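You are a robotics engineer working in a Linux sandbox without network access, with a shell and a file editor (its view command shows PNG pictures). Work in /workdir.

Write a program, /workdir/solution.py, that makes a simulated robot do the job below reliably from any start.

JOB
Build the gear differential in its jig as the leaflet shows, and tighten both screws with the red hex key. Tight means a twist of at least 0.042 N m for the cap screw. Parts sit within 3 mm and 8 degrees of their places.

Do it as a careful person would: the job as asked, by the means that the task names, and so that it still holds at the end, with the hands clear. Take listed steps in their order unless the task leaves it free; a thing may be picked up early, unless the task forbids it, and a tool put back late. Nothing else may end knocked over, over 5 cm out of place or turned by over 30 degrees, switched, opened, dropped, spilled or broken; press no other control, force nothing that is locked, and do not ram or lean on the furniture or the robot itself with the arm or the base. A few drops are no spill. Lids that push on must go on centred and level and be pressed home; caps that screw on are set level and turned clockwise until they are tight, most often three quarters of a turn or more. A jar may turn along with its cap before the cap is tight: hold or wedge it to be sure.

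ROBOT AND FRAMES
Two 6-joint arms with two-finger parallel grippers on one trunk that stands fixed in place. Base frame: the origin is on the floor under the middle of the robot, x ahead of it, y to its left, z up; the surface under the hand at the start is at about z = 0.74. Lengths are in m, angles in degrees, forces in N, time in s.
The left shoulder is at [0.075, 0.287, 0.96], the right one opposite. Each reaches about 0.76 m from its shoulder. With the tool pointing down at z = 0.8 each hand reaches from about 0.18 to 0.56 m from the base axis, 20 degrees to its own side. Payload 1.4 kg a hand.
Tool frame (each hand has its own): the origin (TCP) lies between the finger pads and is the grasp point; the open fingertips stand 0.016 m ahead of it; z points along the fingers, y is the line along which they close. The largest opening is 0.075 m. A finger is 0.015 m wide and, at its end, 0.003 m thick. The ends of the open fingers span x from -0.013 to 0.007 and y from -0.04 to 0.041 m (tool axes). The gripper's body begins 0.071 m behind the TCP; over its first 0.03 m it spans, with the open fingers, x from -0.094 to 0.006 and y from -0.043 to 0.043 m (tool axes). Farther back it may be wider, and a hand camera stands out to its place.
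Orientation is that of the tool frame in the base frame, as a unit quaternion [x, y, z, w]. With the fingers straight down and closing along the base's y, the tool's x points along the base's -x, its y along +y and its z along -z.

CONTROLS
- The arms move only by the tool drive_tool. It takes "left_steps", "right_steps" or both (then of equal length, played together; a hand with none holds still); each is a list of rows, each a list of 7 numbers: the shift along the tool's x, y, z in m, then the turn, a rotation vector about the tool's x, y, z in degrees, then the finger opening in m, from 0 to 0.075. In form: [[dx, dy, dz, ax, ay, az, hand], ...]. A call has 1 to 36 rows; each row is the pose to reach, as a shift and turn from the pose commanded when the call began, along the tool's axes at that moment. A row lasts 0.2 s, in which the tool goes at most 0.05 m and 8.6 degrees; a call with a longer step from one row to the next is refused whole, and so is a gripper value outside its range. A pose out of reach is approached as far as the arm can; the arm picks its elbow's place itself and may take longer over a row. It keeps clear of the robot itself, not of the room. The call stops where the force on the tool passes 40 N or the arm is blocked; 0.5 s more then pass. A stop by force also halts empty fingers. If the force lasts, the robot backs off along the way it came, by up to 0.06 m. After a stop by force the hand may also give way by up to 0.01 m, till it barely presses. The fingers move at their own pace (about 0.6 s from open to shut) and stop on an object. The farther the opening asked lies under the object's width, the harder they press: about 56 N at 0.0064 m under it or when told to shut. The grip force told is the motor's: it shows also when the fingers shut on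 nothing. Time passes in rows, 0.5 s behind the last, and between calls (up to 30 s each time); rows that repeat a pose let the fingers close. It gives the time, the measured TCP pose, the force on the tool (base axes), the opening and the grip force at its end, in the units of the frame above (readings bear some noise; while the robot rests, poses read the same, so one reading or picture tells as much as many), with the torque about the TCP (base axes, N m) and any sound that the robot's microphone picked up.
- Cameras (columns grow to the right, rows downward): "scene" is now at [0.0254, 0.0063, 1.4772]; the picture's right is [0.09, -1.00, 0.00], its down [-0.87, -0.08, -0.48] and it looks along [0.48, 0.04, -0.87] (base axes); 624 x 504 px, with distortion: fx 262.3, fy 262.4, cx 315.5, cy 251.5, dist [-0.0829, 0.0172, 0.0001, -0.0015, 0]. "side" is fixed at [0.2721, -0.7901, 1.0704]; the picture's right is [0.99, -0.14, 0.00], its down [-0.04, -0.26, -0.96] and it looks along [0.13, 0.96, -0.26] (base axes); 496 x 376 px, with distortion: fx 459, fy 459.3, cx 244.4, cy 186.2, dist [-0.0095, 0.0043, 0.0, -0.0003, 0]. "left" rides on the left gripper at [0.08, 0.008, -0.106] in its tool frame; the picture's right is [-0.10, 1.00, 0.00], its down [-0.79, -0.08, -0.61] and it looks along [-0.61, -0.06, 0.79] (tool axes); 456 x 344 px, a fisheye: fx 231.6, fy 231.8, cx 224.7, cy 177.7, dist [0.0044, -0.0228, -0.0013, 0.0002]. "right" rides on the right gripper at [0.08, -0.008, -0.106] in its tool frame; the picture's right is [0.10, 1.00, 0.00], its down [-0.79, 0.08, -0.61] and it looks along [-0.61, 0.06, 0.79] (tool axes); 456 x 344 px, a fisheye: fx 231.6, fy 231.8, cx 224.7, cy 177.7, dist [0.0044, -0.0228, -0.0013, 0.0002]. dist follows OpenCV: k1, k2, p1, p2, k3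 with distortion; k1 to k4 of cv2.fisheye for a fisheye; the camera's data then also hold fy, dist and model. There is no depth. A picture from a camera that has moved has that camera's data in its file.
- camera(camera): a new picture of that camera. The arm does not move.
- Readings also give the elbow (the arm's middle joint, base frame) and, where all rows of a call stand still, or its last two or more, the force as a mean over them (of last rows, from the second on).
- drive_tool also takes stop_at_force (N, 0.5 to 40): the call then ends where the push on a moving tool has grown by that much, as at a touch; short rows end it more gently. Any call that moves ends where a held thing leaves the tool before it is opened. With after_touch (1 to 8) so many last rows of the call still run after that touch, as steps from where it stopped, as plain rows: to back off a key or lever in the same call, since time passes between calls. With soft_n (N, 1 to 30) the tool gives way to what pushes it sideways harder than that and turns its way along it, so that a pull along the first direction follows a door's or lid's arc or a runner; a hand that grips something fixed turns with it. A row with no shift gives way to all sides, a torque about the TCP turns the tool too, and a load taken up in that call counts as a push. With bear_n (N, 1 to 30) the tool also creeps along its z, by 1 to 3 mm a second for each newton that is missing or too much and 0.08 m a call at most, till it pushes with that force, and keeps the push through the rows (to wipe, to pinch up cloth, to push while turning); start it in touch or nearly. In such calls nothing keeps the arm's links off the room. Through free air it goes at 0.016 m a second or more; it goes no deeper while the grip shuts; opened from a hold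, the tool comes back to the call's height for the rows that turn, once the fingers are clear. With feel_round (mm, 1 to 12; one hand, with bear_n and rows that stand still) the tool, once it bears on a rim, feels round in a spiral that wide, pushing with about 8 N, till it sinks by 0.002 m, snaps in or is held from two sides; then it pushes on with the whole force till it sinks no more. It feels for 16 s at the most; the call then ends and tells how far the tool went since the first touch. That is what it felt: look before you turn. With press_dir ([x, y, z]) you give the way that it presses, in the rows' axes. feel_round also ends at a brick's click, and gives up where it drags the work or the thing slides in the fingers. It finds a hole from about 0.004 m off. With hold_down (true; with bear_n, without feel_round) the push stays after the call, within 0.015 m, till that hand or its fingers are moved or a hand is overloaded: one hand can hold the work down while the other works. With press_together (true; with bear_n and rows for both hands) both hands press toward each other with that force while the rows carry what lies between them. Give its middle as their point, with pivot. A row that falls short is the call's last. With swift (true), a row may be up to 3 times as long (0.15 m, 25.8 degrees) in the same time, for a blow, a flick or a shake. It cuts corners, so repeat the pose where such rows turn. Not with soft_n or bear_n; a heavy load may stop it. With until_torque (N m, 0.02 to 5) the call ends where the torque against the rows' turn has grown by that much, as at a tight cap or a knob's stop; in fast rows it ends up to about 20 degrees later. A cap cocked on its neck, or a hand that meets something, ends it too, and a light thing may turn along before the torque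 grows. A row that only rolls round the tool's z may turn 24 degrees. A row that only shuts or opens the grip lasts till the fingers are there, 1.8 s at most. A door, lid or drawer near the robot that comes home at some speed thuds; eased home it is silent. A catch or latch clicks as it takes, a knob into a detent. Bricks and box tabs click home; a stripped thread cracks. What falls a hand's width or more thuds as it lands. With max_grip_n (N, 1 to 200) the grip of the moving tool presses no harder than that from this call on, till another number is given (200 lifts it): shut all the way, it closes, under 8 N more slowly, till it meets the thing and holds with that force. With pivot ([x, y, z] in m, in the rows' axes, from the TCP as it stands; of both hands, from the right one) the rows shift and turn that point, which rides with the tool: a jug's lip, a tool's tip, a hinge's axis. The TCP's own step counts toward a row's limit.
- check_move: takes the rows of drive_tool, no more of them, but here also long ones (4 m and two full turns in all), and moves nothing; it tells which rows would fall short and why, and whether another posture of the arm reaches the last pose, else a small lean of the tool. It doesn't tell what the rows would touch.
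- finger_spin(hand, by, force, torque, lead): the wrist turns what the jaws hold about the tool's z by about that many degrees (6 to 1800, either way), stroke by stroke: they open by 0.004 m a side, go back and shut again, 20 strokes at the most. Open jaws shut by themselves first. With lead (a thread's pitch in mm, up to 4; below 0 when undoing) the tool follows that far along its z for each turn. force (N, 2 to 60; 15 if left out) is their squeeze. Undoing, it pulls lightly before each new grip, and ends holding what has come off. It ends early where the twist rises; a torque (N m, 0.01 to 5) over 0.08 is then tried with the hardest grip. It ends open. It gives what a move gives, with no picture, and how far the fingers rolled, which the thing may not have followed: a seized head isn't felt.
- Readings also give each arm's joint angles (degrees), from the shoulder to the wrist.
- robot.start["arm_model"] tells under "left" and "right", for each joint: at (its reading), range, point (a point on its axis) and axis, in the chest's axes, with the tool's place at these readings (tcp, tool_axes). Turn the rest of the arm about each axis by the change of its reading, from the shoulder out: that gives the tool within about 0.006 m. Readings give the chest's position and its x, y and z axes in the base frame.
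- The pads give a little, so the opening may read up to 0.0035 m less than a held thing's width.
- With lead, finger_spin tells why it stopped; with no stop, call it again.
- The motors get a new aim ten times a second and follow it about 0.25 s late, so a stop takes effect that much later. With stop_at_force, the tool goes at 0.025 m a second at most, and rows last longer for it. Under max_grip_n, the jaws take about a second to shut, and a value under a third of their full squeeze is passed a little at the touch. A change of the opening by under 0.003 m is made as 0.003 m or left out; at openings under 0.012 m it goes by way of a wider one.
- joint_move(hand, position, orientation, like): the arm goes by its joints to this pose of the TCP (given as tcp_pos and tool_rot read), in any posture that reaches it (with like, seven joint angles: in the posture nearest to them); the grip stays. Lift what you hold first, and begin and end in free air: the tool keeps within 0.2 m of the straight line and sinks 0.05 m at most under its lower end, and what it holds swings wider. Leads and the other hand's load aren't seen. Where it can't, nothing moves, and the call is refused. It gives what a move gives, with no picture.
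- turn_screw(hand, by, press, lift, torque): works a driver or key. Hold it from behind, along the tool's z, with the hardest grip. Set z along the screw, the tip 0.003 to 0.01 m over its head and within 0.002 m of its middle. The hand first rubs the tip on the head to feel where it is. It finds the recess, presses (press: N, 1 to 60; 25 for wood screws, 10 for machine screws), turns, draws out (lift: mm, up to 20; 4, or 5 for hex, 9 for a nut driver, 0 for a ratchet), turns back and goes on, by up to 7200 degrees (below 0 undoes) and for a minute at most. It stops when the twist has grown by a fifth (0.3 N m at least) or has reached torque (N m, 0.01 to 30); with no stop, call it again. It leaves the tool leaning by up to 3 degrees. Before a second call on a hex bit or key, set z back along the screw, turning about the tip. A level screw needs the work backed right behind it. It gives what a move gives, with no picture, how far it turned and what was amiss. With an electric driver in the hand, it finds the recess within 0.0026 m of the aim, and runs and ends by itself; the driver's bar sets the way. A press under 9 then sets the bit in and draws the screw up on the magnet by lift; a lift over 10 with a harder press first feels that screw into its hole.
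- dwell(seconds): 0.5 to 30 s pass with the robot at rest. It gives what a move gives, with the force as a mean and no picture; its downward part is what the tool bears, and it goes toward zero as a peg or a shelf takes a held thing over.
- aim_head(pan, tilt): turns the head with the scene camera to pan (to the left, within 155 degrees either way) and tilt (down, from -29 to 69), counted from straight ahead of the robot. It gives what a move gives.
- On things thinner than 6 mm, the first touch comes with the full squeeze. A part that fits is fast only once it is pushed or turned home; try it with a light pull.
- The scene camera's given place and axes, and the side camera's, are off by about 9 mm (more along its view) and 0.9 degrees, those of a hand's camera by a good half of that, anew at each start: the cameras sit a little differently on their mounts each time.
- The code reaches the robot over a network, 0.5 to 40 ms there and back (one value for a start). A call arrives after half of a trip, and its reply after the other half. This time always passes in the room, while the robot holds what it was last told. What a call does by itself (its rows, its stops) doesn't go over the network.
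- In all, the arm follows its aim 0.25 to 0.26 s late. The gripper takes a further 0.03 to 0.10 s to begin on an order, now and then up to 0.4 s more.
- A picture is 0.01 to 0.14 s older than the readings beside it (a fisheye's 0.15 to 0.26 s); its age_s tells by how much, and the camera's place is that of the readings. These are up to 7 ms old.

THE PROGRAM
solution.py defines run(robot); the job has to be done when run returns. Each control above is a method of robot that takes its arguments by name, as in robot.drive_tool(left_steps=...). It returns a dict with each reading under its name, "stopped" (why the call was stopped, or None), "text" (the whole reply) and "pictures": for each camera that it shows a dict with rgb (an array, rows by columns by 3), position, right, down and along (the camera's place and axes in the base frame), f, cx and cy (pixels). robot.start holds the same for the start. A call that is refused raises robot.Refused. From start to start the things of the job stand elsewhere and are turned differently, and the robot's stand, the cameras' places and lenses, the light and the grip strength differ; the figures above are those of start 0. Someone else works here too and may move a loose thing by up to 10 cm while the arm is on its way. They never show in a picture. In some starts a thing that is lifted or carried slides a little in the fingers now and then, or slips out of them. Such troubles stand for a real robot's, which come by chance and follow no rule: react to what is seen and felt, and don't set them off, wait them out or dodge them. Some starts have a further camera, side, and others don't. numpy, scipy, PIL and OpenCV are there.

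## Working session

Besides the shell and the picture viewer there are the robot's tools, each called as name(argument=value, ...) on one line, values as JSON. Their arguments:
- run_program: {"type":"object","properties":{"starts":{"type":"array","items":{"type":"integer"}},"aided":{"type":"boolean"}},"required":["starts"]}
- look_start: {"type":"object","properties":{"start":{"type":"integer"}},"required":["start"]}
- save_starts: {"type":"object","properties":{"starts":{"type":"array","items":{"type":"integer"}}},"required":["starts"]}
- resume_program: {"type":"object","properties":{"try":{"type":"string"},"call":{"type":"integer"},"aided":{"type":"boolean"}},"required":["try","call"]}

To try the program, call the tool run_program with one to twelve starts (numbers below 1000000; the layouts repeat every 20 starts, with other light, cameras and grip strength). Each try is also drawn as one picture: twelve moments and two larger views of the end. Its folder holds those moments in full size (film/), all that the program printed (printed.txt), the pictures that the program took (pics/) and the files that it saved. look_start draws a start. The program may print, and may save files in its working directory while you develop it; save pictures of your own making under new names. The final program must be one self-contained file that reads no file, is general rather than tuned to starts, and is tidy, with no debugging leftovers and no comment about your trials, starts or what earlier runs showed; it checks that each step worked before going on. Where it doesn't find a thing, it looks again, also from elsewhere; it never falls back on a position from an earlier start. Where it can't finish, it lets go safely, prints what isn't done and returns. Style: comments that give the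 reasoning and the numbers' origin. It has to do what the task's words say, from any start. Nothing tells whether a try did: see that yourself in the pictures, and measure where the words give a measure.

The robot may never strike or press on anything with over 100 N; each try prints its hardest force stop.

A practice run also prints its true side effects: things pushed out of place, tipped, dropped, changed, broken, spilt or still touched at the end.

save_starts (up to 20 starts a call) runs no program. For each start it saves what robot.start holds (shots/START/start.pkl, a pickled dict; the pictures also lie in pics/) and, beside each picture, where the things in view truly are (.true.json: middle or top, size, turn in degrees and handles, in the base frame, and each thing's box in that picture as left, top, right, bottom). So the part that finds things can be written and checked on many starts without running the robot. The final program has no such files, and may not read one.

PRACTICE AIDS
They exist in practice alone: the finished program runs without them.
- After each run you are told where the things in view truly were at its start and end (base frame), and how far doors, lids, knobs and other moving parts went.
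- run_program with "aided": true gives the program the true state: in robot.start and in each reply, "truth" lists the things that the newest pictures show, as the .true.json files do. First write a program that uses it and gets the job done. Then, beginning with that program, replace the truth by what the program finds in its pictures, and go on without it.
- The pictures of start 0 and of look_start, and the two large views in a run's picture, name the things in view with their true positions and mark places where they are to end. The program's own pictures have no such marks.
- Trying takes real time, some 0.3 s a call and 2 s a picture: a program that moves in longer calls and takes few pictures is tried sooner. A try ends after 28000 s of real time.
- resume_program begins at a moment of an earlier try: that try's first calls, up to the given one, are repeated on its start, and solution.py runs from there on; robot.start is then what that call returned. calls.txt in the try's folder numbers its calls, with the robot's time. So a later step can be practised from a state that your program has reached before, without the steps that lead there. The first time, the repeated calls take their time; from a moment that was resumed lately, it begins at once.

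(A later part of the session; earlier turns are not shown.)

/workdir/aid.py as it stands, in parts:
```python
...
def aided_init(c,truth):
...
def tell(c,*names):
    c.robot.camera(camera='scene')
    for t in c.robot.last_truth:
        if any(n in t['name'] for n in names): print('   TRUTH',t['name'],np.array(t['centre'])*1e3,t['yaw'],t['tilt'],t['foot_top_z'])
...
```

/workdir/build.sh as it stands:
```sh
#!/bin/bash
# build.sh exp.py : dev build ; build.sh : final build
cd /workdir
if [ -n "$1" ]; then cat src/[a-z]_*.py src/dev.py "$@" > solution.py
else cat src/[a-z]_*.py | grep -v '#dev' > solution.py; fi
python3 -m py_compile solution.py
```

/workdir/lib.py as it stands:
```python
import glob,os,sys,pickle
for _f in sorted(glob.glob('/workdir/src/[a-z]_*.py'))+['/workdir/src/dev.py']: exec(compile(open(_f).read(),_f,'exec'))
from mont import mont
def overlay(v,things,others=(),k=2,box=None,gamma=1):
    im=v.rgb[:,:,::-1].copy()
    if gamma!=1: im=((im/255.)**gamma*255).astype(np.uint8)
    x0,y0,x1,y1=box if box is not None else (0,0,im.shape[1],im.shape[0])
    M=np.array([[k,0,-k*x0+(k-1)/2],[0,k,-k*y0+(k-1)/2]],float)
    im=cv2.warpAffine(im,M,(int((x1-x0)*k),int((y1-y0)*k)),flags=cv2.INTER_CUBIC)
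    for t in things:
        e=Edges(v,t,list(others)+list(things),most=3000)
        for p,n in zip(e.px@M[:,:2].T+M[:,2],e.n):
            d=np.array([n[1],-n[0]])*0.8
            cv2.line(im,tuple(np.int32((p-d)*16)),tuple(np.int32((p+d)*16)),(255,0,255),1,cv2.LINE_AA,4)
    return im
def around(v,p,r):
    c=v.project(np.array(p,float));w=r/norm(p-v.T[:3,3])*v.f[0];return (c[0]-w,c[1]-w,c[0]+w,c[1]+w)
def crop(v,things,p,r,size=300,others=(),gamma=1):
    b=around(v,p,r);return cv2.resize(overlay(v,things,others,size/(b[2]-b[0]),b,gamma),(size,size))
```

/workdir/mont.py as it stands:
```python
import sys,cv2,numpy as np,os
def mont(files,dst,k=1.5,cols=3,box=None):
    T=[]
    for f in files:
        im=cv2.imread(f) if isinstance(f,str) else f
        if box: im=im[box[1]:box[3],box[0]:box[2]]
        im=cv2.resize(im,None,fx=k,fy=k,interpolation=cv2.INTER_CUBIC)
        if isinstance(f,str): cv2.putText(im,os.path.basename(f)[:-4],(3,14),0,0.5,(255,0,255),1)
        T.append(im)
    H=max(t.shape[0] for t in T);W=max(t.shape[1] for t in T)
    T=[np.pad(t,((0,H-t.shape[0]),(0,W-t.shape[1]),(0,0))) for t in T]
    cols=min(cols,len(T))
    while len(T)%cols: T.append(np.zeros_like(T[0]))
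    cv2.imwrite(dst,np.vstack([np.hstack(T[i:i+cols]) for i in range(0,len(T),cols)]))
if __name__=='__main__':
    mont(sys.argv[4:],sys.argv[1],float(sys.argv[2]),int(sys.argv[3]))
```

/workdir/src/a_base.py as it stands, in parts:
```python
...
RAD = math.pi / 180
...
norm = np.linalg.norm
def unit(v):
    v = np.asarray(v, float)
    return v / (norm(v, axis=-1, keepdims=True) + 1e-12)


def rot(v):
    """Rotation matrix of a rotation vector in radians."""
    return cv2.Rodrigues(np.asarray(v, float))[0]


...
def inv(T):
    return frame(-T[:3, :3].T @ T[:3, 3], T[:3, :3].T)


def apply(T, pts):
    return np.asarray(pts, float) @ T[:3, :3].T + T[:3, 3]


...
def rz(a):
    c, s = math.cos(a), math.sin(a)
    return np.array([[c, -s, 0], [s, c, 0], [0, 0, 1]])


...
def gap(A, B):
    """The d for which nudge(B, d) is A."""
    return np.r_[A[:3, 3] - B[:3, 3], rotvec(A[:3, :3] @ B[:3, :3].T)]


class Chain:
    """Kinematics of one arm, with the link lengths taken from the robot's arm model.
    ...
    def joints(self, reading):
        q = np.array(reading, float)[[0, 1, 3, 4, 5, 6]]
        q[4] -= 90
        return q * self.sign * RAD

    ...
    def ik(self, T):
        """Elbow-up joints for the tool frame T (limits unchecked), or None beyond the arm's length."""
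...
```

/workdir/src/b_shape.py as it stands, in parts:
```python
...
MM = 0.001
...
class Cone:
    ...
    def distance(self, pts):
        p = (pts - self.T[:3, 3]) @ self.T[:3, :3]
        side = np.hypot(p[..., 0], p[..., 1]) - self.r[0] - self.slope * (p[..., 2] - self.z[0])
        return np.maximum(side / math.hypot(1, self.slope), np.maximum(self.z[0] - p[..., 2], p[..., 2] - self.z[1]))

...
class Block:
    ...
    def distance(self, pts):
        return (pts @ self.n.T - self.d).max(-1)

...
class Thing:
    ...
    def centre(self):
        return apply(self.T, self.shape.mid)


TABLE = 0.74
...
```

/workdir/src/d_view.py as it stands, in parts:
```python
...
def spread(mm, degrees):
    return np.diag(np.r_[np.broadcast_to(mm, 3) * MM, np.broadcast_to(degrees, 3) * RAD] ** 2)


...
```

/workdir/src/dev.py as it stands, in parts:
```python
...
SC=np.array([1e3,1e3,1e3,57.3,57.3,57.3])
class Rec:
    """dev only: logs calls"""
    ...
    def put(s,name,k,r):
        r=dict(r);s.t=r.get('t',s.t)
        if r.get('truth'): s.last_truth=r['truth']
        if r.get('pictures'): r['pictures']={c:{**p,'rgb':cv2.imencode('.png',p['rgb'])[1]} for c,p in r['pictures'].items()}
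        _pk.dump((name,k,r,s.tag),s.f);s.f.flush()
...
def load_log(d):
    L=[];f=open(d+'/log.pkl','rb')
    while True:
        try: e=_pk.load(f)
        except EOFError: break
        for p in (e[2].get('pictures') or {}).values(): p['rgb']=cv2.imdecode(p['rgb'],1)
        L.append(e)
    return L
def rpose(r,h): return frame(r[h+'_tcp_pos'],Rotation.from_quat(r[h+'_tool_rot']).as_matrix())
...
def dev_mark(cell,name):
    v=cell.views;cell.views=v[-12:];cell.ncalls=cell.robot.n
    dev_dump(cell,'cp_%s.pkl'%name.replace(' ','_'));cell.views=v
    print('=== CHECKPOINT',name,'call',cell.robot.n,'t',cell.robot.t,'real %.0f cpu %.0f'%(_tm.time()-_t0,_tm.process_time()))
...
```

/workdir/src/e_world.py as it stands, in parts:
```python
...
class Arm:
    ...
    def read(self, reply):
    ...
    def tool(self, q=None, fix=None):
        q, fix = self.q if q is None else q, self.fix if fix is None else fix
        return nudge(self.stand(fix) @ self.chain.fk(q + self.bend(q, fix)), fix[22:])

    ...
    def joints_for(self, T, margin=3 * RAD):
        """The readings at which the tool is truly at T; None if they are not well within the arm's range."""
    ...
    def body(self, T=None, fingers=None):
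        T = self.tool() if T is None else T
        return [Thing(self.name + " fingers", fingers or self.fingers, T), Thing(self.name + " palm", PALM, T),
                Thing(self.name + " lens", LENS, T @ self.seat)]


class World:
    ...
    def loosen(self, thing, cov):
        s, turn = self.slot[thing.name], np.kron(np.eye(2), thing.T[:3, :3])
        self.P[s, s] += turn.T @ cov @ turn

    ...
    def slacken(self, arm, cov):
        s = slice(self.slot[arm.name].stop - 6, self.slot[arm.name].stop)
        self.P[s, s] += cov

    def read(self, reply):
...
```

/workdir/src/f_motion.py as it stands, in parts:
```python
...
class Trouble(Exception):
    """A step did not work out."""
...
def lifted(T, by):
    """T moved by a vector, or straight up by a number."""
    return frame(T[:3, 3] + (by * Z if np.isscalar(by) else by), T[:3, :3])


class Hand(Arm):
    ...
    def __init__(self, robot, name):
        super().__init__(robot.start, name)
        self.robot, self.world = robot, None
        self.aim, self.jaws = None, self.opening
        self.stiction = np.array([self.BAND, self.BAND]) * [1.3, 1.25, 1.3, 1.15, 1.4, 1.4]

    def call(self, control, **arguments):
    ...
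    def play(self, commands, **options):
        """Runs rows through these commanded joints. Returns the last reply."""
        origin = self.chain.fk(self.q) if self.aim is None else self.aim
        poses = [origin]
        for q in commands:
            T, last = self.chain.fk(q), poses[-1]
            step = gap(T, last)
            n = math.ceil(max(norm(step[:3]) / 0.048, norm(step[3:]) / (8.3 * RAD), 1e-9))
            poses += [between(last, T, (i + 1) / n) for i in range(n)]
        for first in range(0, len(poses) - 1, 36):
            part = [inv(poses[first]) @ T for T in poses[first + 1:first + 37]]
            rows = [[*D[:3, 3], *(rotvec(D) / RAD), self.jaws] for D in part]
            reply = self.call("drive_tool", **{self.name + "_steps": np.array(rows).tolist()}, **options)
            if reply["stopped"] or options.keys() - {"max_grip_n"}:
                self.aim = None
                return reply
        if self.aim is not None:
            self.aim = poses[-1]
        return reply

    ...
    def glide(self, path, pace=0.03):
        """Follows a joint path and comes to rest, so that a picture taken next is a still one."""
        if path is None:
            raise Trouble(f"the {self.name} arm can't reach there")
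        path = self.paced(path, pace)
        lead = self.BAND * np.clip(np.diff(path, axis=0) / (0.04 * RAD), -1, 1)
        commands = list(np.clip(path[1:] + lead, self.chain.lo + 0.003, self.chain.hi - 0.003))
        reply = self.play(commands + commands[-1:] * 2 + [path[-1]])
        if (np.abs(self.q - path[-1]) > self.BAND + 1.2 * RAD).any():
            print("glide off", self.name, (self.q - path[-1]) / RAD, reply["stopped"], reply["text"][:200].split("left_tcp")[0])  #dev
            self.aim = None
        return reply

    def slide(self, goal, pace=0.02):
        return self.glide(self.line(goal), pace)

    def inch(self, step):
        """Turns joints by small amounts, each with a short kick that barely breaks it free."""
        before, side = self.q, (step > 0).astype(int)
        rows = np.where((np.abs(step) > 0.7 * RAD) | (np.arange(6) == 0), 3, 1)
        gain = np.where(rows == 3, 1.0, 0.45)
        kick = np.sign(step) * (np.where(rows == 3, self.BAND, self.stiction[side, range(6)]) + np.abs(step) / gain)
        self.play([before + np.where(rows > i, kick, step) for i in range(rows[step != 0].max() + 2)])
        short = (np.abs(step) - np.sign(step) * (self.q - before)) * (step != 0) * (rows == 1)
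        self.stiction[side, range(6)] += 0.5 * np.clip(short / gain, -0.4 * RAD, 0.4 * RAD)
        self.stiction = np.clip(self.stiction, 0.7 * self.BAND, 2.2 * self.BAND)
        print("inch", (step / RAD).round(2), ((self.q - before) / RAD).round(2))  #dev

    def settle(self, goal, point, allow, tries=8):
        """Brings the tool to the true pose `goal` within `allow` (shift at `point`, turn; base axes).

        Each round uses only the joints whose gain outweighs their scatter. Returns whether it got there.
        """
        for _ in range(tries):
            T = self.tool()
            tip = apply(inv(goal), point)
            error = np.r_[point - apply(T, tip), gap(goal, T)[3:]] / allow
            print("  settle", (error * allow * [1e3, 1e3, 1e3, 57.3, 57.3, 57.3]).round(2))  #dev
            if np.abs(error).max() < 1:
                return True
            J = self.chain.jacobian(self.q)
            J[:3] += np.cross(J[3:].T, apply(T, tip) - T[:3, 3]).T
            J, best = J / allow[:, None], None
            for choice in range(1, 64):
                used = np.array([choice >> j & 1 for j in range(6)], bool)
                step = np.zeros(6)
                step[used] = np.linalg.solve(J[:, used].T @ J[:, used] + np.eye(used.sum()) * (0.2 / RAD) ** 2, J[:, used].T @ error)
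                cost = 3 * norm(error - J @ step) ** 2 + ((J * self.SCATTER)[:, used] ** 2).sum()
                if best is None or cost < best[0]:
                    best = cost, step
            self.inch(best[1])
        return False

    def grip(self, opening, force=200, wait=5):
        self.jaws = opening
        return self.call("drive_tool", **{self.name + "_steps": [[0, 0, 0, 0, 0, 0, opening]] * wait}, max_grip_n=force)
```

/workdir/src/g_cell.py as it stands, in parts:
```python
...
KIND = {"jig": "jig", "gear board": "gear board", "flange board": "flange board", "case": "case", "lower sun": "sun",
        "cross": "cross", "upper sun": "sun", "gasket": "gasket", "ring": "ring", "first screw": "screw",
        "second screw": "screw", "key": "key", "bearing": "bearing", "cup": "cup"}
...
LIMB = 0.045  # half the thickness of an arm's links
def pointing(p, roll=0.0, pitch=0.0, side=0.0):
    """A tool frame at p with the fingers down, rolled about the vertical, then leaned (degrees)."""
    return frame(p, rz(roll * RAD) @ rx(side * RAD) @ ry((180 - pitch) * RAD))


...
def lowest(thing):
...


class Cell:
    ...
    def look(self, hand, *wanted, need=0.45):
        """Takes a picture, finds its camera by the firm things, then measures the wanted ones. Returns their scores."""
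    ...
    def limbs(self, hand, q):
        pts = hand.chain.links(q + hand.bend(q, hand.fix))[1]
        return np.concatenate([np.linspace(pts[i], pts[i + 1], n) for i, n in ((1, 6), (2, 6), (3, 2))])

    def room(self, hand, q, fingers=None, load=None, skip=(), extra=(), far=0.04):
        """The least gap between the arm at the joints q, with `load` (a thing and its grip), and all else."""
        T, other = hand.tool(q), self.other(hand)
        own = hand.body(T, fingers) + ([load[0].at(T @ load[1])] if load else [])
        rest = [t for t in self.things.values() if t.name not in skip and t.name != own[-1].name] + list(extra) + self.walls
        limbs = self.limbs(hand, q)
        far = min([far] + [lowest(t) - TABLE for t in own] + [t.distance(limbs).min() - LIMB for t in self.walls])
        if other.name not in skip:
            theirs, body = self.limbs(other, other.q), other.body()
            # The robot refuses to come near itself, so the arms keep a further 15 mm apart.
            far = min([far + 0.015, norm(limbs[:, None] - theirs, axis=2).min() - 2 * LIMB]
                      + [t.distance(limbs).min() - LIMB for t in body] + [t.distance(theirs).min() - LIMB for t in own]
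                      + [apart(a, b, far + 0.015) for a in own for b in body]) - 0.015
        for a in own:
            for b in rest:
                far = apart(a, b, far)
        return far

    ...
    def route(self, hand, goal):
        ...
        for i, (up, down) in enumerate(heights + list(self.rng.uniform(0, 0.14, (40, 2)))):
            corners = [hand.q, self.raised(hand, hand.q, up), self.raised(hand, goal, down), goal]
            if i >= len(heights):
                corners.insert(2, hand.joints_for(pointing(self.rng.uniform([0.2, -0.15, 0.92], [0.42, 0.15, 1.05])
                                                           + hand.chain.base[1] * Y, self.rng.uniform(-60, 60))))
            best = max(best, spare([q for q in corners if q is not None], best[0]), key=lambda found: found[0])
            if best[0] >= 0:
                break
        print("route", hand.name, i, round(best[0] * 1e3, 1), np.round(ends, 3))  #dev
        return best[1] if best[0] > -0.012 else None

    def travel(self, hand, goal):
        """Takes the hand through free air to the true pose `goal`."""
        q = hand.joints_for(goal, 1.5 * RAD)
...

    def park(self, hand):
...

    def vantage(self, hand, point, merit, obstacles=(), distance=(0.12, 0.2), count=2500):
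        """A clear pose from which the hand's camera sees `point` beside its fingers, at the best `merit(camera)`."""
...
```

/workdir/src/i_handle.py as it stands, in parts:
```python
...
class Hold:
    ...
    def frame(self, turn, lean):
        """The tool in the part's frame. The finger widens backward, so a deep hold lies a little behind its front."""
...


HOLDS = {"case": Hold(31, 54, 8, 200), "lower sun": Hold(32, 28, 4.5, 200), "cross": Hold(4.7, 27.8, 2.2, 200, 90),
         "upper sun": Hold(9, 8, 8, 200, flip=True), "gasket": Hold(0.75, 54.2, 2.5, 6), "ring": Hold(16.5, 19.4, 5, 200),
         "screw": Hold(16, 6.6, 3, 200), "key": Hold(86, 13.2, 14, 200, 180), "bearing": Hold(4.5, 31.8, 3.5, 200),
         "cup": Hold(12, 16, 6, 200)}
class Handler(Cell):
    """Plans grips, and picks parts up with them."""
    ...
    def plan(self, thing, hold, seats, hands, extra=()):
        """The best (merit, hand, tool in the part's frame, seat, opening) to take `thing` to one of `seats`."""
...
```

```bash
cd /workdir; head -c 9000 $(ls -d runs/* | tail -1)/printed.txt
```

```text
dict_keys(['case', 'lower sun', 'cross', 'upper sun', 'gasket', 'ring', 'bearing', 'cup', 'first screw', 'second screw', 'key', 'flange board', 'jig', 'gear board'])
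route left 0 1.0 [0.025 0.025]
route right 0 1.0 [0.025 0.025]
route left 0 1.0 [0.025 0.025]
arrive [-0.1 -2.6 -5.8 -0.2  0.8  0.2]
 look 6 left gear board 0.95|jig 0.88|flange board 0.96
   innov [ 5.8   0.22 -1.25  2.18 -0.01 -0.63]
route left 0 1.0 [0.025 0.025]
arrive [-0.4  0.6 -5.5  0.3  0.5 -0. ]
 look 8 left gear board 0.96|jig 0.83|flange board 0.93
   innov [ 1.12  2.6   0.19  0.58  0.28 -0.2 ]
route left 0 1.0 [0.025 0.025]
arrive [ 2.4 -1.4  4.   0.1 -1.1 -0.1]
 look 10 left gear board 0.94|jig 0.87
   innov [ 1.15 -0.72 -0.14 -0.15  0.04 -0.16]
route left 0 1.0 [0.025 0.025]
arrive [-0.4  2.8 -2.7  0.3  0.5  0. ]
 look 12 left jig 0.83|gear board 0.95|flange board 0.93
   innov [-1.58 -0.51  0.75 -0.05 -0.47  0.  ]
route left 0 1.0 [0.025 0.025]
arrive [ 1.  -1.   1.4 -0.5 -0.5 -0.1]
 look 14 left gear board 0.90|jig 0.90|flange board 0.96
   innov [-0.43 -1.04  0.11 -0.14  0.05 -0.35]
route left 0 1.0 [0.025 0.025]
arrive [ 4.4 -0.9  6.2  0.6 -0.7 -2.1]
 look 16 left gear board 0.95 [ 4.1  3.1  1.5 -0.1 -0.7  1.1] v1.5 m38|jig 0.87|flange board 0.93
   innov [-2.05  0.26  1.11  0.05  0.61 -1.02]
route left 0 1.0 [0.025 0.025]
arrive [ 1.3  4.7 -0.6  1.3 -0.9 -0.1]
 look 18 left flange board 0.96|jig 0.77|gear board 0.92
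   innov [-0.1   1.1  -0.67  0.28 -0.01  0.19]
[ 0.02   0.649  1.246 -0.192 -0.91   0.61 ] [ 6.059 -4.047  5.685  0.52  -0.896  0.004] [ 1.09   1.261  4.263 -0.185  0.013  0.428] [-0.063 -0.192  0.229  1.355] [-0.066  1.065 -0.204  0.132 -0.023  0.113]
  settle [-0.85 -3.4   0.79 -0.76  0.8   1.14]
inch [ 0.    0.    0.   -0.17  0.97 -1.17] [-0.03 -0.01  0.01 -0.08  0.01 -0.49]
  settle [-1.1  -2.69  0.75 -0.68  0.87  0.68]
inch [ 0.    0.    0.    0.    0.86 -1.03] [-0.09  0.01 -0.06  0.12 -0.11 -0.4 ]
  settle [-0.87 -2.3   0.65 -0.8   0.89  0.38]
inch [ 0.    0.    0.    0.    0.73 -0.84] [-0.13 -0.   -0.01 -0.01 -0.09 -0.4 ]
  settle [-0.7  -1.55  0.66 -0.84  0.98  0.11]
inch [ 0.    0.    0.    0.    0.53 -0.44] [-0.18 -0.01  0.01 -0.08 -0.41 -0.19]
  settle [-0.92 -1.28  0.89 -1.09  1.3   0.09]
inch [0.41 0.   0.   0.   1.52 0.21] [ 0.06  0.   -0.01  0.08  0.12  0.69]
  settle [-0.54 -1.93  0.74 -1.06  1.16  0.73]
inch [ 0.34  0.    0.    0.    1.35 -0.69] [ 0.01 -0.   -0.02 -0.01 -0.   -0.5 ]
  settle [-0.9  -1.53  0.66 -1.03  1.2   0.22]
inch [0.35 0.   0.   0.   1.43 0.  ] [ 0.06 -0.04 -0.01 -0.05 -0.03  0.19]
  settle [-1.43 -1.74  0.39 -1.    1.28  0.35]
inch [ 0.    0.    0.    0.    0.76 -0.19] [-0.12 -0.01 -0.   -0.   -0.1   0.1 ]
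False
 look 28 left jig 0.75|flange board 0.95|gear board 0.93
   innov [-0.09 -0.11 -0.23 -0.07 -0.05  0.13]
  settle [ 2.42 -1.5   0.8  -0.91  0.14  0.93]
inch [ 0.5   0.    0.   -0.52  0.98 -0.42] [-0.01 -0.03 -0.01 -0.49 -0.1  -0.2 ]
  settle [ 0.54 -0.13  0.81 -0.65  0.62  0.75]
inch [ 0.47  0.    0.    0.    0.98 -0.28] [-0.12  0.   -0.04  0.06  0.01 -0.21]
  settle [ 1.07  0.57  0.68 -0.66  0.6   0.66]
inch [ 0.56  0.    0.    0.    0.91 -0.11] [ 0.01 -0.02 -0.01  0.   -0.   -0.21]
  settle [ 0.88  0.69  0.53 -0.64  0.63  0.44]
inch [0.52 0.   0.   0.   0.85 0.13] [ 0.09 -0.    0.02  0.02  0.    0.51]
  settle [ 0.75 -0.16  0.52 -0.66  0.58  0.86]
inch [ 0.43  0.    0.    0.    0.83 -0.5 ] [-0.03 -0.01 -0.    0.1   0.01 -0.31]
  settle [ 1.1  -0.    0.43 -0.71  0.53  0.59]
inch [ 0.45  0.    0.    0.    0.76 -0.5 ] [-0.   -0.05  0.01 -0.03 -0.1  -0.39]
  settle [ 0.66  0.17  0.22 -0.73  0.66  0.2 ]
inch [0.42 0.   0.   0.   0.78 0.  ] [-0.1   0.   -0.05 -0.05 -0.3   0.2 ]
  settle [ 0.24  0.15  0.24 -0.9   0.92  0.51]
inch [0.47 0.   0.   0.   1.02 0.16] [-0.01 -0.02  0.06 -0.02 -0.09  0.3 ]
False
 look 38 left flange board 0.96|jig 0.77|gear board 0.94
   innov [-0.11 -0.18 -0.1  -0.02 -0.04  0.08]
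  settle [-2.73  0.45 -6.3  -0.4   2.06  1.06]
inch [ 0.49  1.17  0.    0.19  1.55 -0.64] [ 0.03  1.11  0.02  0.41 -0.01 -0.49]
  settle [-0.1  -2.13  0.47 -1.37  0.93  0.53]
inch [ 0.34  0.    0.   -0.23  1.32 -0.22] [ 0.1  -0.03 -0.02 -0.39  0.   -0.1 ]
  settle [-1.96 -1.34  0.29 -1.08  1.26  0.33]
inch [ 0.    0.    0.    0.2   0.76 -0.34] [-0.13 -0.02  0.    0.21 -0.09 -0.1 ]
  settle [-0.95 -1.44  0.2  -1.27  1.18  0.36]
inch [0.34 0.   0.   0.   1.36 0.  ] [ 0.01 -0.01  0.01 -0.08  0.01  0.2 ]
  settle [-1.16 -1.4   0.15 -1.22  1.24  0.56]
inch [0.29 0.   0.   0.   1.28 0.  ] [-0.01 -0.    0.01  0.01  0.    0.2 ]
  settle [-0.99 -1.5   0.16 -1.22  1.22  0.77]
inch [ 0.29  0.    0.    0.    1.24 -0.27] [ 0.01 -0.   -0.    0.   -0.01  0.  ]
  settle [-1.07 -1.58  0.15 -1.23  1.23  0.76]
inch [ 0.27  0.    0.    0.    1.24 -0.27] [-0.01 -0.01 -0.01 -0.01  0.01 -0.  ]
  settle [-1.07 -1.42  0.07 -1.21  1.24  0.77]
inch [ 0.27  0.    0.    0.    1.2  -0.19] [-0.   -0.05  0.02 -0.01 -0.01 -0.  ]
False
 look 48 left flange board 0.96|jig 0.74|gear board 0.93
   innov [-0.1   0.33 -0.26  0.07 -0.01  0.1 ]
  settle [ 1.49 -1.49 -0.92 -1.47  0.86  1.26]
inch [ 0.68  0.3   0.   -0.44  1.58 -0.62] [ 0.04  0.07 -0.04 -0.42 -0.01 -0.7 ]
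  settle [-0.39 -0.07 -0.53 -1.22  1.17  0.52]
inch [0.66 0.26 0.   0.   1.66 0.13] [ 0.07  0.    0.02 -0.08  0.12  0.49]
  settle [-0.47 -0.29 -0.52 -1.1   1.13  0.95]
inch [ 0.65  0.3   0.    0.    1.69 -0.18] [-0.04  0.13 -0.02  0.06  0.01 -0.2 ]
  settle [-0.05 -0.2   0.18 -1.19  1.    0.79]
inch [0.45 0.   0.   0.   1.13 0.  ] [-0.04 -0.02  0.02 -0.06 -0.03  0.  ]
  settle [-0.05  0.03  0.16 -1.17  1.07  0.84]
inch [ 0.48  0.    0.    0.15  1.1  -0.38] [-0.01  0.   -0.02  0.37 -0.   -0.3 ]
  settle [ 0.96 -0.59 -0.01 -1.38  0.81  0.55]
inch [ 0.51  0.    0.   -0.19  1.13  0.  ] [ 0.06 -0.02  0.03 -0.26 -0.01  0.3 ]
  settle [ 0.07 -0.45  0.06 -1.24  1.    0.8 ]
inch [ 0.43  0.    0.    0.    1.08 -0.23] [-0.02 -0.05  0.03 -0.01  0.   -0.1 ]
  settle [ 0.16 -0.29 -0.14 -1.21  1.02  0.73]
inch [ 0.41  0.    0.    0.    0.99 -0.18] [0.06 0.   0.02 0.02 0.01 0.01]
False
 look 58 left flange board 0.95|jig 0.75|gear board 0.94
   innov [-0.99 -0.87 -0.23  0.04  0.03 -0.08]
  settle [-0.58  2.03 -6.45  0.26  1.56  0.65]
inch [ 0.51  1.1   0.    0.    0.74 -0.2 ] [ 0.14  1.32 -0.03  0.06 -0.18  0.18]
  settle [ 0.53 -1.08  1.51 -0.71  0.65  0.67]
inch [ 0.53  0.    0.   -0.15  1.34 -0.17] [ 0.03 -0.01  0.03 -0.26  0.09  0.11]
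  settle [-0.1  -0.5   1.59 -0.5   0.77  0.75]
inch [0.55 0.   0.   0.   1.38 0.  ] [ 0.02  0.   -0.03  0.07 -0.01  0.2 ]
  settle [-0.11 -0.81  1.44 -0.53  0.75  0.93]
inch [ 0.47  0.    0.    0.    1.26 -0.32] [-0.07 -0.02  0.03 -0.06 -0.01 -0.19]
  settle [ 0.03 -0.31  1.45 -0.5   0.8   0.81]
inch [0.56 0.   0.   0.   1.33 0.  ] [-0.13 -0.02 -0.01  0.    0.01  0.  ]
  settle [ 0.57  0.34  1.3  -0.48  0.81  0.94]
inch [0.63 0.   0.   0.   1.21 0.  ] [ 0.06  0.   -0.   -0.01  0.02  0.1 ]
  settle [ 0.32  0.09  1.28 -0.46  0.8   0.97]
inch [0.6  0.   0.   0.   1.26 0.  ] [ 0.04 -0.02  0.    0.02 -0.01  0.01]
  settle [ 0.14 -0.13  1.13 -0.46  0.82  0.94]
inch [0.56 0.   0.   0.   1.27 0.  ] [ 0.03  0.03 -0.01 -0.03 -0.02 -0.  ]
False
 look 68 left jig 0.76|flange board 0.95|gear board 0.93
   innov [-0.03 -0.    0.01 -0.    0.    0.03]
route left 0 1.0 [0.025 0.025]
route right 0 1.0 [0.025 0.025]
arrive [-1.6  2.6 -5.6  0.3  1.  -0.2]
 look 71 right flange board 0.93|jig 0.89|gear board 0.95
   innov [-2.66  3.6  -5.06 -2.46 -1.46  1.74]
route right 0 1.0 [0.025 0.025]
arrive [ 0.2 -1.8 -4.8 -0.5  0.7  0.1]
 look 73 right flange board 0.93|jig 0.83|gear board 0.91
   innov [ 0.96 -2.34  0.51 -0.63  0.22  0.01]
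route right 0 1.0 [0.025 0.025]
arrive [ 0.4  1.   2.4  0.3 -0.7 -0. ]
 look 75 right flange board 0.91|jig 0.88|gear board 0.77
   innov [-0.02  0.21  0.6   0.02 -0.47  0.11]
the right arm can't reach there
route right 0 1.0 [0.025 0.025]
arrive [-2.5 -2.4 -4.3 -0.7  1.  -0.2]
 look 77 right flange board 0.95|jig 0.83|gear board 0.96
   innov [-0.16 -0.32  0.39  0.15  0.    0.01]
route right 0 1.0 [0.025 0.025]
arrive [ 1.6  0.7  1.8  0.3 -0.9  0.1]
 look 79 right flange board 0.94|jig 0.91|gear board 0.96
   innov [0.64 0.27 0.52 0.15 0.34 0.14]
route right 0 1.0 [0.025 0.025]
arrive [-2.9 -1.7 -5.8 -0.8  0.7 -0.2]
 look 81 right jig 0.75|gear board 0.97|flange board 0.91
   innov [-0.6  -0.59 -0.3  -0.34 -0.21  0.08]
[ 0.493 -0.661  1.157 -1.266  2.556 -0.932] [ 2.836  6.663  4.965 -0.192 -0.49   0.008] [ 0.927 -3.808  0.623  0.375  0.112 -0.354] [0.981 0.052 0.511 0.889] [ 0.033 -0.541  0.105 -0.142 -0.102  0.08 ]
  settle [ 3.46  2.54  8.13  0.67 -0.75  0.16]
inch [ 0.   -1.24  0.   -0.32  0.16 -0.12] [ 0.05 -1.7   0.02 -0.19  0.18 -0.1 ]
  settle [ 0.05 -0.65 -3.08 -0.49  0.71 -0.02]
inch [0.   0.35 0.   0.   0.21 0.33] [-0.01  0.58  0.    0.01  0.2   0.6 ]
  settle [0.44 0.37 1.04 0.06 0.41 0.6 ]
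inch [-0.26  0.    0.   -0.22 -0.7  -0.82] [-0.1   0.    0.19 -0.61 -0.7  -0.9 ]
  settle [ 0.61 -1.02  1.41 -0.75  0.22 -0.19]
inch [-0.15 
```

```bash
cd /workdir && python3 - <<'E'
from lib import *
L=load_log('runs/009_start1');st=L[0][2]
for h in('left','right'):
    C=Chain(st,h);print(h,C.sign,C.base,C.l,C.tip,C.crank/RAD)
    for name,k,r,tag in L[1:20:2]+L[69:82:2]:
        if 'left_tcp_pos' in r and (h+'_steps' in k or 1): 
            d=(C.joints(r[h+'_joint angles'])-C.ik(rpose(r,h)))/RAD
            if h=='left' and abs(d).max()>.0: print(r[h+'_joint angles'],d.round(2))
print(st['arm_model']['left'])
E
```

```text
left [-1.  1.  1.  1. -1. -1.] [0.06 0.3  0.96] [0.02  0.264 0.252 0.074] [0.044 0.    0.166] 13.738995484902551
[-27.8, 5.8, 0.0, 103.0, 71.8, 90.6, -27.4] [ 0.02  0.06 -0.03 -0.04 -0.03 -0.04]
[-27.4, -2.4, 0.0, 106.7, 75.6, 90.1, -27.2] [-0.01  0.02 -0.04 -0.03  0.    0.02]
[23.4, 8.6, 0.0, 105.9, 66.1, 89.5, 23.6] [ 0.03  0.02 -0.04 -0.03 -0.03  0.06]
[38.1, 16.9, 0.0, 104.0, 48.9, 87.9, -1.6] [-0.01 -0.    0.04 -0.12 -0.    0.06]
[1.9, -8.5, 0.0, 138.6, 31.9, 76.1, 54.0] [ 0.02 -0.02  0.01 -0.02  0.04  0.07]
[43.9, 51.0, 0.0, 64.3, 83.9, 98.6, 37.8] [-0.04  0.08 -0.03  0.04 -0.01 -0.07]
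[33.7, 20.4, 0.0, 96.0, 61.9, 88.0, -46.0] [ 0.02 -0.1   0.14 -0.12 -0.02 -0.02]
[9.9, -22.0, 0.0, 146.2, 35.2, 95.1, 17.1] [ 0.03 -0.01  0.04 -0.03  0.03  0.06]
[39.5, 33.9, 0.0, 92.7, 52.3, 89.7, 70.0] [-0.02 -0.02  0.   -0.05 -0.01 -0.03]
[40.1, 34.7, 0.0, 93.9, 49.9, 90.5, 68.6] [-0.02 -0.04  0.12 -0.1  -0.01  0.07]
[-28.1, -3.6, 0.0, 105.7, 75.0, 88.7, -28.7] [ 0.    0.1  -0.09  0.02 -0.02  0.06]
right [1. 1. 1. 1. 1. 1.] [ 0.06 -0.3   0.96] [0.02  0.264 0.252 0.074] [ 0.044 -0.     0.166] 13.748576234213338
{'at': [-27.79, 5.79, 0.0, 103.02, 71.82, 90.58, -27.42], 'range': [[-148.0, 173.0], [-88.0, 118.0], [0.0, 0.0], [2.0, 175.0], [-88.0, 88.0], [2.0, 178.0], [-118.0, 118.0]], 'point': [[0.06, 0.3, -0.0409], [0.0777, 0.3093, 0.0], [0.0777, 0.3093, 0.0], [0.1013, 0.3217, 0.2627], [0.3236, 0.4389, 0.2404], [0.3578, 0.4569, 0.166], [0.3223, 0.4386, 0.1311]], 'axis': [[0.0, 0.0, -1.0], [-0.4662, 0.8847, 0.0], [0.0, 0.0, 0.0], [-0.4662, 0.8847, 0.0], [-0.4662, 0.8847, 0.0], [0.8846, 0.4662, -0.0111], [0.0146, -0.0039, 0.9999]], 'slides': [False, False, False, False, False, False, False], 'tcp': [0.2764, 0.4389, 0.0008], 'tool_axes': [[-0.9999, -0.0064, 0.0146], [-0.0063, 1.0, 0.0039], [-0.0146, 0.0039, -0.9999]]}
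```

```bash
cd /workdir && python3 - <<'E'
from lib import *
L=load_log('runs/009_start1');st=L[0][2]
C=Chain(st,'left');aim=None
for i,(name,k,r,tag) in enumerate(L[:32]):
    if name=='joint_move' and k['hand']=='left': aim=frame(k['position'],Rotation.from_quat(k['orientation']).as_matrix())
    elif 'left_steps' in k:
        row=np.array(k['left_steps'][-1]);aim=aim@frame(row[:3],rot(row[3:6]*RAD))
        print(i,len(k['left_steps']),((C.ik(rpose(r,'left'))-C.ik(aim))/RAD).round(2),r['left_ft_force'],[l for l in r['text'].split('\n') if not l.startswith(('left_','right_','chest','head','left joints allow'))],np.array(k['left_steps'])[-1,3:6].round(0))
E
```

```text
2 5 [ 0.29 -0.64  0.15  0.19 -0.1  -0.06] [-0.6, -0.5, -0.6] ['t: 2.9'] [ 0. -1.  0.]
5 12 [-0.14  0.99  0.35 -0.69  0.53 -0.37] [0.4, 0.7, -0.3] ['t: 9.9'] [0. 0. 0.]
7 11 [ 0.1   0.74  0.32 -0.43  0.13  0.06] [1.3, -0.1, 0.3] ['t: 13.2'] [  5. -10.  40.]
9 17 [-0.38 -0.9  -0.09 -0.2  -0.29 -0.24] [-1.3, -1.1, -0.1] ['t: 17.4'] [  8.  -9. -90.]
11 15 [ 0.25  0.22  0.42 -0.14  0.07  0.42] [0.1, -0.2, -0.3] ['t: 21.3'] [-42.  10.  57.]
13 15 [-0.08 -0.41  0.13 -0.39  0.05  0.07] [-0.4, 0.7, 0.4] ['t: 25.1'] [ 12. -21.  71.]
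15 18 [-0.85 -0.34 -1.23  0.78 -0.17  1.67] [0.6, -0.8, -0.1] ['t: 28.9', "left hand out of reach, approached as far as the arm can: row 15 (row 15: the arm would meet the robot's body; short by 0.004 m and 2.0 degrees)"] [-17. -16. -89.]
17 12 [-0.23 -0.11  0.11  0.3  -1.39  0.64] [1.5, 0.0, -0.2] ['t: 32.3'] [ -4.  21. -21.]
19 4 [-0.03 -0.23  0.41 -0.26 -1.11  1.01] [-0.3, 1.1, -0.7] ['t: 33.9'] [-0. -1.  2.]
20 5 [-0.01  0.04 -0.09  0.19 -0.9   0.72] [0.4, -0.7, -1.1] ['t: 35.5'] [ 0. -0. -0.]
21 5 [-0.1   0.   -0.06  0.15 -0.97  0.6 ] [-0.2, 0.2, -1.0] ['t: 37.0'] [-0. -0. -0.]
22 5 [-0.14 -0.03  0.02 -0.03 -0.83  0.45] [-0.7, 0.5, -0.2] ['t: 38.6'] [-0. -0. -0.]
23 3 [-0.16 -0.06  0.07 -0.13 -0.89  0.31] [0.5, -0.6, -0.6] ['t: 39.8'] [-0. -0.  0.]
24 5 [-0.35 -0.06  0.07  0.02 -1.38  0.49] [-0.4, 0.9, -0.3] ['t: 41.4'] [0. 1. 0.]
25 5 [-0.33 -0.02 -0.01 -0.01 -1.33  0.23] [1.0, 0.3, -0.7] ['t: 42.9'] [-0. -0. -0.]
26 5 [-0.27  0.06 -0.13  0.07 -1.4   0.12] [0.6, -1.1, -0.3] ['t: 44.5'] [0. 0. 0.]
27 5 [-0.15  0.06 -0.11  0.1  -0.96  0.2 ] [0.7, 0.4, 0.6] ['t: 46.0'] [-0. -1.  0.]
29 4 [-0.39 -0.1   0.32  0.19 -0.74  0.51] [0.6, -0.3, -1.1] ['t: 47.5'] [-2.  0.  2.]
30 5 [-0.53 -0.02 -0.06  0.1  -1.14  0.21] [1.4, -0.7, -0.4] ['t: 49.1'] [ 0.  0. -0.]
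31 5 [-0.62  0.02 -0.08  0.1  -1.03  0.  ] [0.2, 0.5, -0.4] ['t: 50.6'] [-0. -0. -0.]
```

```bash
cd /workdir && python3 - <<'E'
s=open('/workdir/src/f_motion.py').read()
s=s.replace("""        self.stiction = np.array([self.BAND, self.BAND]) * [1.3, 1.25, 1.3, 1.15, 1.4, 1.4]
""","""        # Friction differs from arm to arm, so these are learnt as it moves: the lead while gliding, and the
        # lead that breaks a joint free in a short or a long kick, either way round.
        self.band = self.BAND * 0.85
        self.stiction = np.array([[self.BAND * 1.35] * 2, [self.BAND * [1.5, 0.9, 1, 1, 1, 1]] * 2])
""")
s=s.replace("""            if reply["stopped"] or options.keys() - {"max_grip_n"}:
""","""            if reply["stopped"] or "out of reach" in reply["text"] or options.keys() - {"max_grip_n"}:
""")
s=s.replace("""        lead = self.BAND * np.clip(np.diff(path, axis=0) / (0.04 * RAD), -1, 1)
        commands = list(np.clip(path[1:] + lead, self.chain.lo + 0.003, self.chain.hi - 0.003))
        reply = self.play(commands + commands[-1:] * 2 + [path[-1]])
""","""        way = np.clip(np.diff(path, axis=0) / (0.04 * RAD), -1, 1)
        commands = list(np.clip(path[1:] + way * self.band, self.chain.lo + 0.003, self.chain.hi - 0.003))
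        reply = self.play(commands + commands[-1:] * 2 + [path[-1]])
        if self.aim is not None:
            short = (path[-1] - self.q) * way[-1] * (np.abs(path[-1] - path[0]) > 0.8 * RAD)
            self.band = np.clip(self.band + 0.3 * np.clip(short, -0.6 * RAD, 0.6 * RAD), 0.4 * self.BAND, 1.6 * self.BAND)
""")
a=s.index("        before, side = self.q, (step > 0)");b=s.index('        print("inch"')
s=s[:a]+"""        before, long = self.q, (np.abs(step) > 0.7 * RAD) | (np.arange(6) == 0)
        which, gain = (long.astype(int), (step > 0).astype(int), range(6)), np.where(long, 1.0, 0.5)
        kick, rows = np.sign(step) * self.stiction[which] + step / gain, np.where(long, 3, 1)
        self.play([before + np.where(rows > i, kick, step) for i in range(rows[step != 0].max() + 2)])
        short = np.abs(step) - np.sign(step) * (self.q - before)
        self.stiction[which] += 0.5 * np.clip(short / gain, -0.4 * RAD, 0.4 * RAD)
        self.stiction = np.clip(self.stiction, 0.5 * self.BAND, 2.4 * self.BAND)
"""+s[b:]
s=s.replace("""        print("inch", (step / RAD).round(2), ((self.q - before) / RAD).round(2))  #dev
""","")
s=s.replace("""            print("  settle", (error * allow * [1e3, 1e3, 1e3, 57.3, 57.3, 57.3]).round(2))  #dev
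            if np.abs(error).max() < 1:
                return True
""","""            if np.abs(error).max() < 1 or _ == tries - 1: print("  settle", _, (error * allow * SC).round(2))  #dev
            if np.abs(error).max() < 1:
                return True
""")
open('/workdir/src/f_motion.py','w').write(s)
s=open('/workdir/src/g_cell.py').read()
s=s.replace("""        return np.concatenate([np.linspace(pts[i], pts[i + 1], n) for i, n in ((1, 6), (2, 6), (3, 2))])
""","""        pts[0] = pts[0] - 0.16 * Z  # the shoulder stands on a post
        return np.concatenate([np.linspace(pts[i], pts[i + 1], n) for i, n in ((0, 4), (1, 6), (2, 6), (3, 2))])
""")
s=s.replace("""        far = min([far] + [lowest(t) - TABLE for t in own] + [t.distance(limbs).min() - LIMB for t in self.walls])
""","""        far = min([far] + [lowest(t) - TABLE for t in own] + [t.distance(limbs).min() - LIMB for t in self.walls]
                  + [t.distance(limbs[:7]).min() - LIMB for t in own])
""")
s=s.replace("""        print("route", hand.name, i, round(best[0] * 1e3, 1), np.round(ends, 3))  #dev
""","""        if best[0] < 0: print("route", hand.name, i, round(best[0] * 1e3, 1), np.round(ends, 3))  #dev
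""")
open('/workdir/src/g_cell.py','w').write(s)
E
cat >> src/i_handle.py <<'E'

    def take(self, name, seats, hands):
        """Picks a part up so that it can go to one of `seats`. Returns the hand and the seat."""
        thing, hold = self.things[name], HOLDS.get(name) or HOLDS[KIND[name]]
        found = self.plan(thing, hold, seats, hands)
        if found is None:
            raise Trouble(f"no grip on the {name}")
        merit, hand, grip, seat, hand.jaws = found
        print("plan", name, hand.name, round(merit, 2), (hand.joints_for(thing.T @ grip) / RAD).round(0), (hand.joints_for(seat @ grip) / RAD).round(0), hand.jaws)  #dev

        def goal(back=0.0):
            return lifted(thing.T @ grip, back * unit(Z - (thing.T @ grip)[:3, 2]))

        self.travel(hand, goal(0.045))
        self.look(hand, thing)
        hand.slide(goal(hold.past + 0.014))
        self.look(hand, thing)
        allow = np.r_[0.7 * MM, 0.7 * MM, 1.2 * MM, [1.5 * RAD] * 3]
        hand.settle(goal(hold.past + 0.014), thing.centre(), allow * [2, 2, 4, 1, 1, 1], 3)
        hand.slide(goal(0.002), 0.008)
        self.look(hand, thing)
        hand.settle(goal(), apply(thing.T, hold.height * Z), allow)
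        self.look(hand, thing)
        hand.settle(goal(), apply(thing.T, hold.height * Z), allow)
        hand.grip(0, hold.force)
        print("gripped", hand.opening, (gap(hand.tool(), goal()) * SC).round(1))  #dev
        self.world.put(thing, spread(1, 2), hand)
        hand.slide(lifted(hand.tool(), 0.035), 0.01)
        self.look(hand, thing)
        print("in hand", hand.opening, (gap(inv(hand.tool()) @ thing.T @ grip, np.eye(4)) * SC).round(1))  #dev
        return hand, seat

    def watch(self, hand, poses, point):
        """Sets the other hand where it sees `point` from the side while `hand` works at the `poses`."""
        other, eye = self.other(hand), (poses[0] @ hand.eye())[:3, 3]

        def merit(camera):
            ray = camera[:3, 3] - point
            return norm(np.cross(unit(ray), unit(eye - point))) - 5 * norm(ray) - 1.5 * abs(unit(ray)[2] - 0.45)

        pose = self.vantage(other, point, merit, [t for T in poses for t in hand.body(T)])
        if pose is not None:
            self.travel(other, pose)
        return pose is not None
E
cat > exp5.py <<'E'
def seats_of(T,n): return [T@frame(R=rz(2*math.pi*k/n)) for k in range(n)]
def warm(c):
    for h in c.hands: c.park(h)
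    J=c.things['jig'].T[:3,3]
    for h,s in((c.left,1),(c.right,-1)):
        for p,roll,pitch,side,op in(([-.06,.16,.2],0,0,0,.075),([-.03,.07,.16],-40,10,0,.02),([-.05,.2,.14],50,0,-20,.02),([0,.12,.17],-80,0,0,.05)):
            h.jaws=op;T=pointing(J+np.array(p)*[1,s,1],roll*s,pitch,side*s)
            try: c.travel(h,T)
            except Trouble as e: print(e);continue
            c.look(h)
        c.park(h)
def hover(c,hand,thing,seat,up,allow=(.4,.4,1.5,1,1,.7),point=0):
    other=c.other(hand)
    def goal(z): return lifted(seat@inv(c.world.grips[thing.name][1]),z)
    c.travel(hand,goal(up+0.02))
    ok=c.watch(hand,[goal(up+0.02),goal(0)],apply(seat,point*Z)+up*Z);print('watch',ok)
    c.look(hand,thing);hand.slide(goal(up+.004),0.008)
    for i in range(3):
        c.look(hand,thing);print('   own ',(gap(thing.T,lifted(seat,up))*SC).round(1))
        if ok: c.look(other,thing);print('   both',(gap(thing.T,lifted(seat,up))*SC).round(1))
        if i<2: hand.settle(goal(up),apply(seat,point*Z)+up*Z,np.array(allow)/SC)
    return goal
def both(c,hand,thing,seat,loose=(2,3)):
    c.world.loosen(thing,spread(*loose));c.world.slacken(hand,spread(1,.3))
    c.look(hand,thing);c.look(c.other(hand),thing);print('   AT',(gap(thing.T,seat)*SC).round(1),'F',hand.force,'open',hand.opening)
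def run(robot):
    robot=Rec(robot);c=Handler(robot);aided_init(c,robot.start['truth']);warm(c)
    dev_mark(c,'cal')
    seat=c.things['jig'].T@frame([0,0,.0272],rz(90*RAD))
    hand,seat=c.take('case',seats_of(seat,2),[c.left]);thing=c.things['case']
    goal=hover(c,hand,thing,seat,.0156+.004)
    c.seat=seat;dev_mark(c,'case hover')
    for z in(.013,.008,.002,-.002):
        hand.slide(goal(z),0.003);both(c,hand,thing,seat)
    hand.grip(.07);c.world.put(thing,spread(1,2));both(c,hand,thing,seat)
    hand.slide(lifted(hand.tool(),.04),0.01);both(c,hand,thing,seat);tell(c,'case')
    dev_mark(c,'case')
E
./build.sh aid.py exp5.py
```

```text
(no output)
```

run_program(starts=[1], aided=true)

```text
start 1: the program ran to its end; ended at 106 s after 73 calls; force stops 0; side effects: none; picture: runs/010_start1/film.png
truly, at the start (base frame, m): differential case middle [0.245, 0.128, 0.762], turned 81.0 degrees; sun gear middle [0.364, 0.384, 0.759], turned 28.0 degrees; planet cross middle [0.46, 0.142, 0.748], turned 54.0 degrees; sun gear middle [0.41, 0.285, 0.767], turned -90.0 degrees; gasket middle [0.29, -0.144, 0.758], turned -85.0 degrees; ring gear middle [0.461, -0.132, 0.75], turned 102.0 degrees; hub bearing middle [0.283, -0.215, 0.76], turned -85.0 degrees; drive cup middle [0.27, 0.192, 0.759], turned 57.0 degrees; cap screw middle [0.36, -0.135, 0.757], turned -175.0 degrees; cap screw middle [0.293, -0.259, 0.757], turned -130.0 degrees; red hex key middle [0.397, -0.229, 0.795], turned -85.0 degrees; flange board middle [0.339, -0.186, 0.762], turned -85.0 degrees; differential jig middle [0.355, 0.02, 0.761], turned -90.0 degrees; gear board middle [0.355, 0.23, 0.759], turned -90.0 degrees
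truly, at the end (base frame, m): differential case middle [0.355, 0.02, 0.791], turned 89.0 degrees; sun gear middle [0.364, 0.384, 0.759], turned 28.0 degrees; planet cross middle [0.46, 0.142, 0.748], turned 54.0 degrees; sun gear middle [0.41, 0.285, 0.767], turned -90.0 degrees; gasket middle [0.29, -0.144, 0.758], turned -85.0 degrees; ring gear middle [0.461, -0.132, 0.75], turned 102.0 degrees; hub bearing middle [0.283, -0.215, 0.76], turned -85.0 degrees; drive cup middle [0.27, 0.192, 0.759], turned 57.0 degrees; cap screw middle [0.293, -0.259, 0.757], turned -130.0 degrees; differential jig middle [0.355, 0.02, 0.761], turned -90.0 degrees; flange board middle [0.339, -0.186, 0.762], turned -85.0 degrees; gear board middle [0.355, 0.23, 0.759], turned -90.0 degrees; red hex key middle [0.397, -0.229, 0.795], turned -85.0 degrees; differential leaflet middle [0.681, 0.074, 0.873], turned -104.0 degrees; towel tray middle [0.275, -0.795, 0.755], turned -90.0 degrees
rd 0.95|jig 0.68|flange board 0.91|case 0.63 [-0.  -0.  -0.1 -0.1  0.1 -0.1] v0.5 m0
 look 47 left gear board 0.96|jig 0.61|flange board 0.89|case 0.60 [ 0.1 -0.1 -0.2 -0.  -0.1  0. ] v0.5 m0
   own  [-2.3 -0.5 -0.1 -0.   0.  -0. ]
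  settle 4 [-0.3   0.08  0.66  0.34  0.15  0.02]
 look 52 left gear board 0.96|jig 0.49|flange board 0.88|case 0.61 [ 0.  -0.  -0.1 -0.  -0.  -0. ] v0.4 m0
   own  [ 0.7  0.3 -0.6 -0.3 -0.2  0. ]
  settle 1 [-0.34 -0.11  0.7   0.4   0.04 -0.05]
 look 54 left gear board 0.96|jig 0.48|flange board 0.90|case 0.62 [ 0.  -0.  -0.1 -0.   0.   0. ] v0.4 m0
   own  [ 0.4  0.2 -0.7 -0.4 -0.   0.1]
=== CHECKPOINT case hover call 54 t 91.4 real 56 cpu 7
 look 56 left gear board 0.96|jig 0.55|flange board 0.92|case 0.62 [-0.2  0.2  0.3  0.2  0.5  0.1] v5.7 m0
 look 57 right flange board 0.92|jig 0.64|gear board 0.98|case 0.47 [ 2.1  6.3 -3.  -0.  -0.1  0. ] v0.5 m2
   AT [ 0.5  0.5 13.4 -0.   0.3  0.3] F [ 0.2 -0.3 -0.7] open 0.0529
 look 59 left gear board 0.95|jig 0.61|flange board 0.91|case 0.64 [ 0.4 -0.4 -0.7 -0.1 -0.4 -0.2] v5.7 m0
 look 60 right flange board 0.93|jig 0.73|gear board 0.98|case 0.46 [ 0.6  1.2 -0.9  0.1  0.  -0. ] v0.5 m0
   AT [ 0.1 -0.6  3.8  0.1 -0.4 -0.2] F [ 0.2  1.9 -1.2] open 0.0529
 look 62 left jig 0.62|gear board 0.96|flange board 0.92|case 0.63 [ 0.1 -0.2 -0.2 -0.2 -0.3  0.1] v5.7 m0
 look 63 right flange board 0.93|jig 0.75|gear board 0.98|case 0.63 [ 0.9  2.8 -1.2 -0.1  0.1 -0. ] v0.5 m1
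   AT [-0.  -0.5  1.3 -0.1 -0.5  0. ] F [-0.7  0.5 -0.9] open 0.0529
 look 65 left jig 0.61|gear board 0.96|flange board 0.92|case 0.63 [ 0.  -0.1 -0.1  0.   0.2 -0. ] v5.7 m0
 look 66 right flange board 0.93|jig 0.76|gear board 0.98|case 0.62 [ 1.   3.2 -1.3 -0.1  0.   0. ] v0.5 m1
   AT [-0.2 -0.5  1.1  0.1 -0.  -0.3] F [-0.6  2.2  0.3] open 0.0529
 look 68 left jig 0.54|gear board 0.96|flange board 0.89|case 0.69 [ 0.2 -0.6 -0.8 -0.1 -0.3 -0.2] v6.5 m0
 look 69 right flange board 0.93|jig 0.74|gear board 0.98|case 0.66 [ 0.3  1.7 -0.4 -0.1 -0.   0. ] v0.5 m1
   AT [ 0.  -0.5  0.9 -0.  -0.3 -0.5] F [-1.1  0.7 -0.9] open 0.0698
 look 71 left gear board 0.96|jig 0.68|flange board 0.95|case 0.66 [ 0.2 -0.5 -0.7 -0.6 -0.4 -0.1] v4.7 m0
 look 72 right flange board 0.93|jig 0.77|gear board 0.96|case 0.37 [ 3.4  9.4 -5.4 -0.2  0.  -0. ] v0.5 m2
   AT [ 0.3 -1.1  0.3 -0.6 -0.7 -0.5] F [ 1.4 -1.6 -0.3] open 0.0698
   TRUTH differential case [355.  20. 791.] 89.0 0 [0.769, 0.813]
=== CHECKPOINT case call 73 t 105.9 real 74 cpu 10
```

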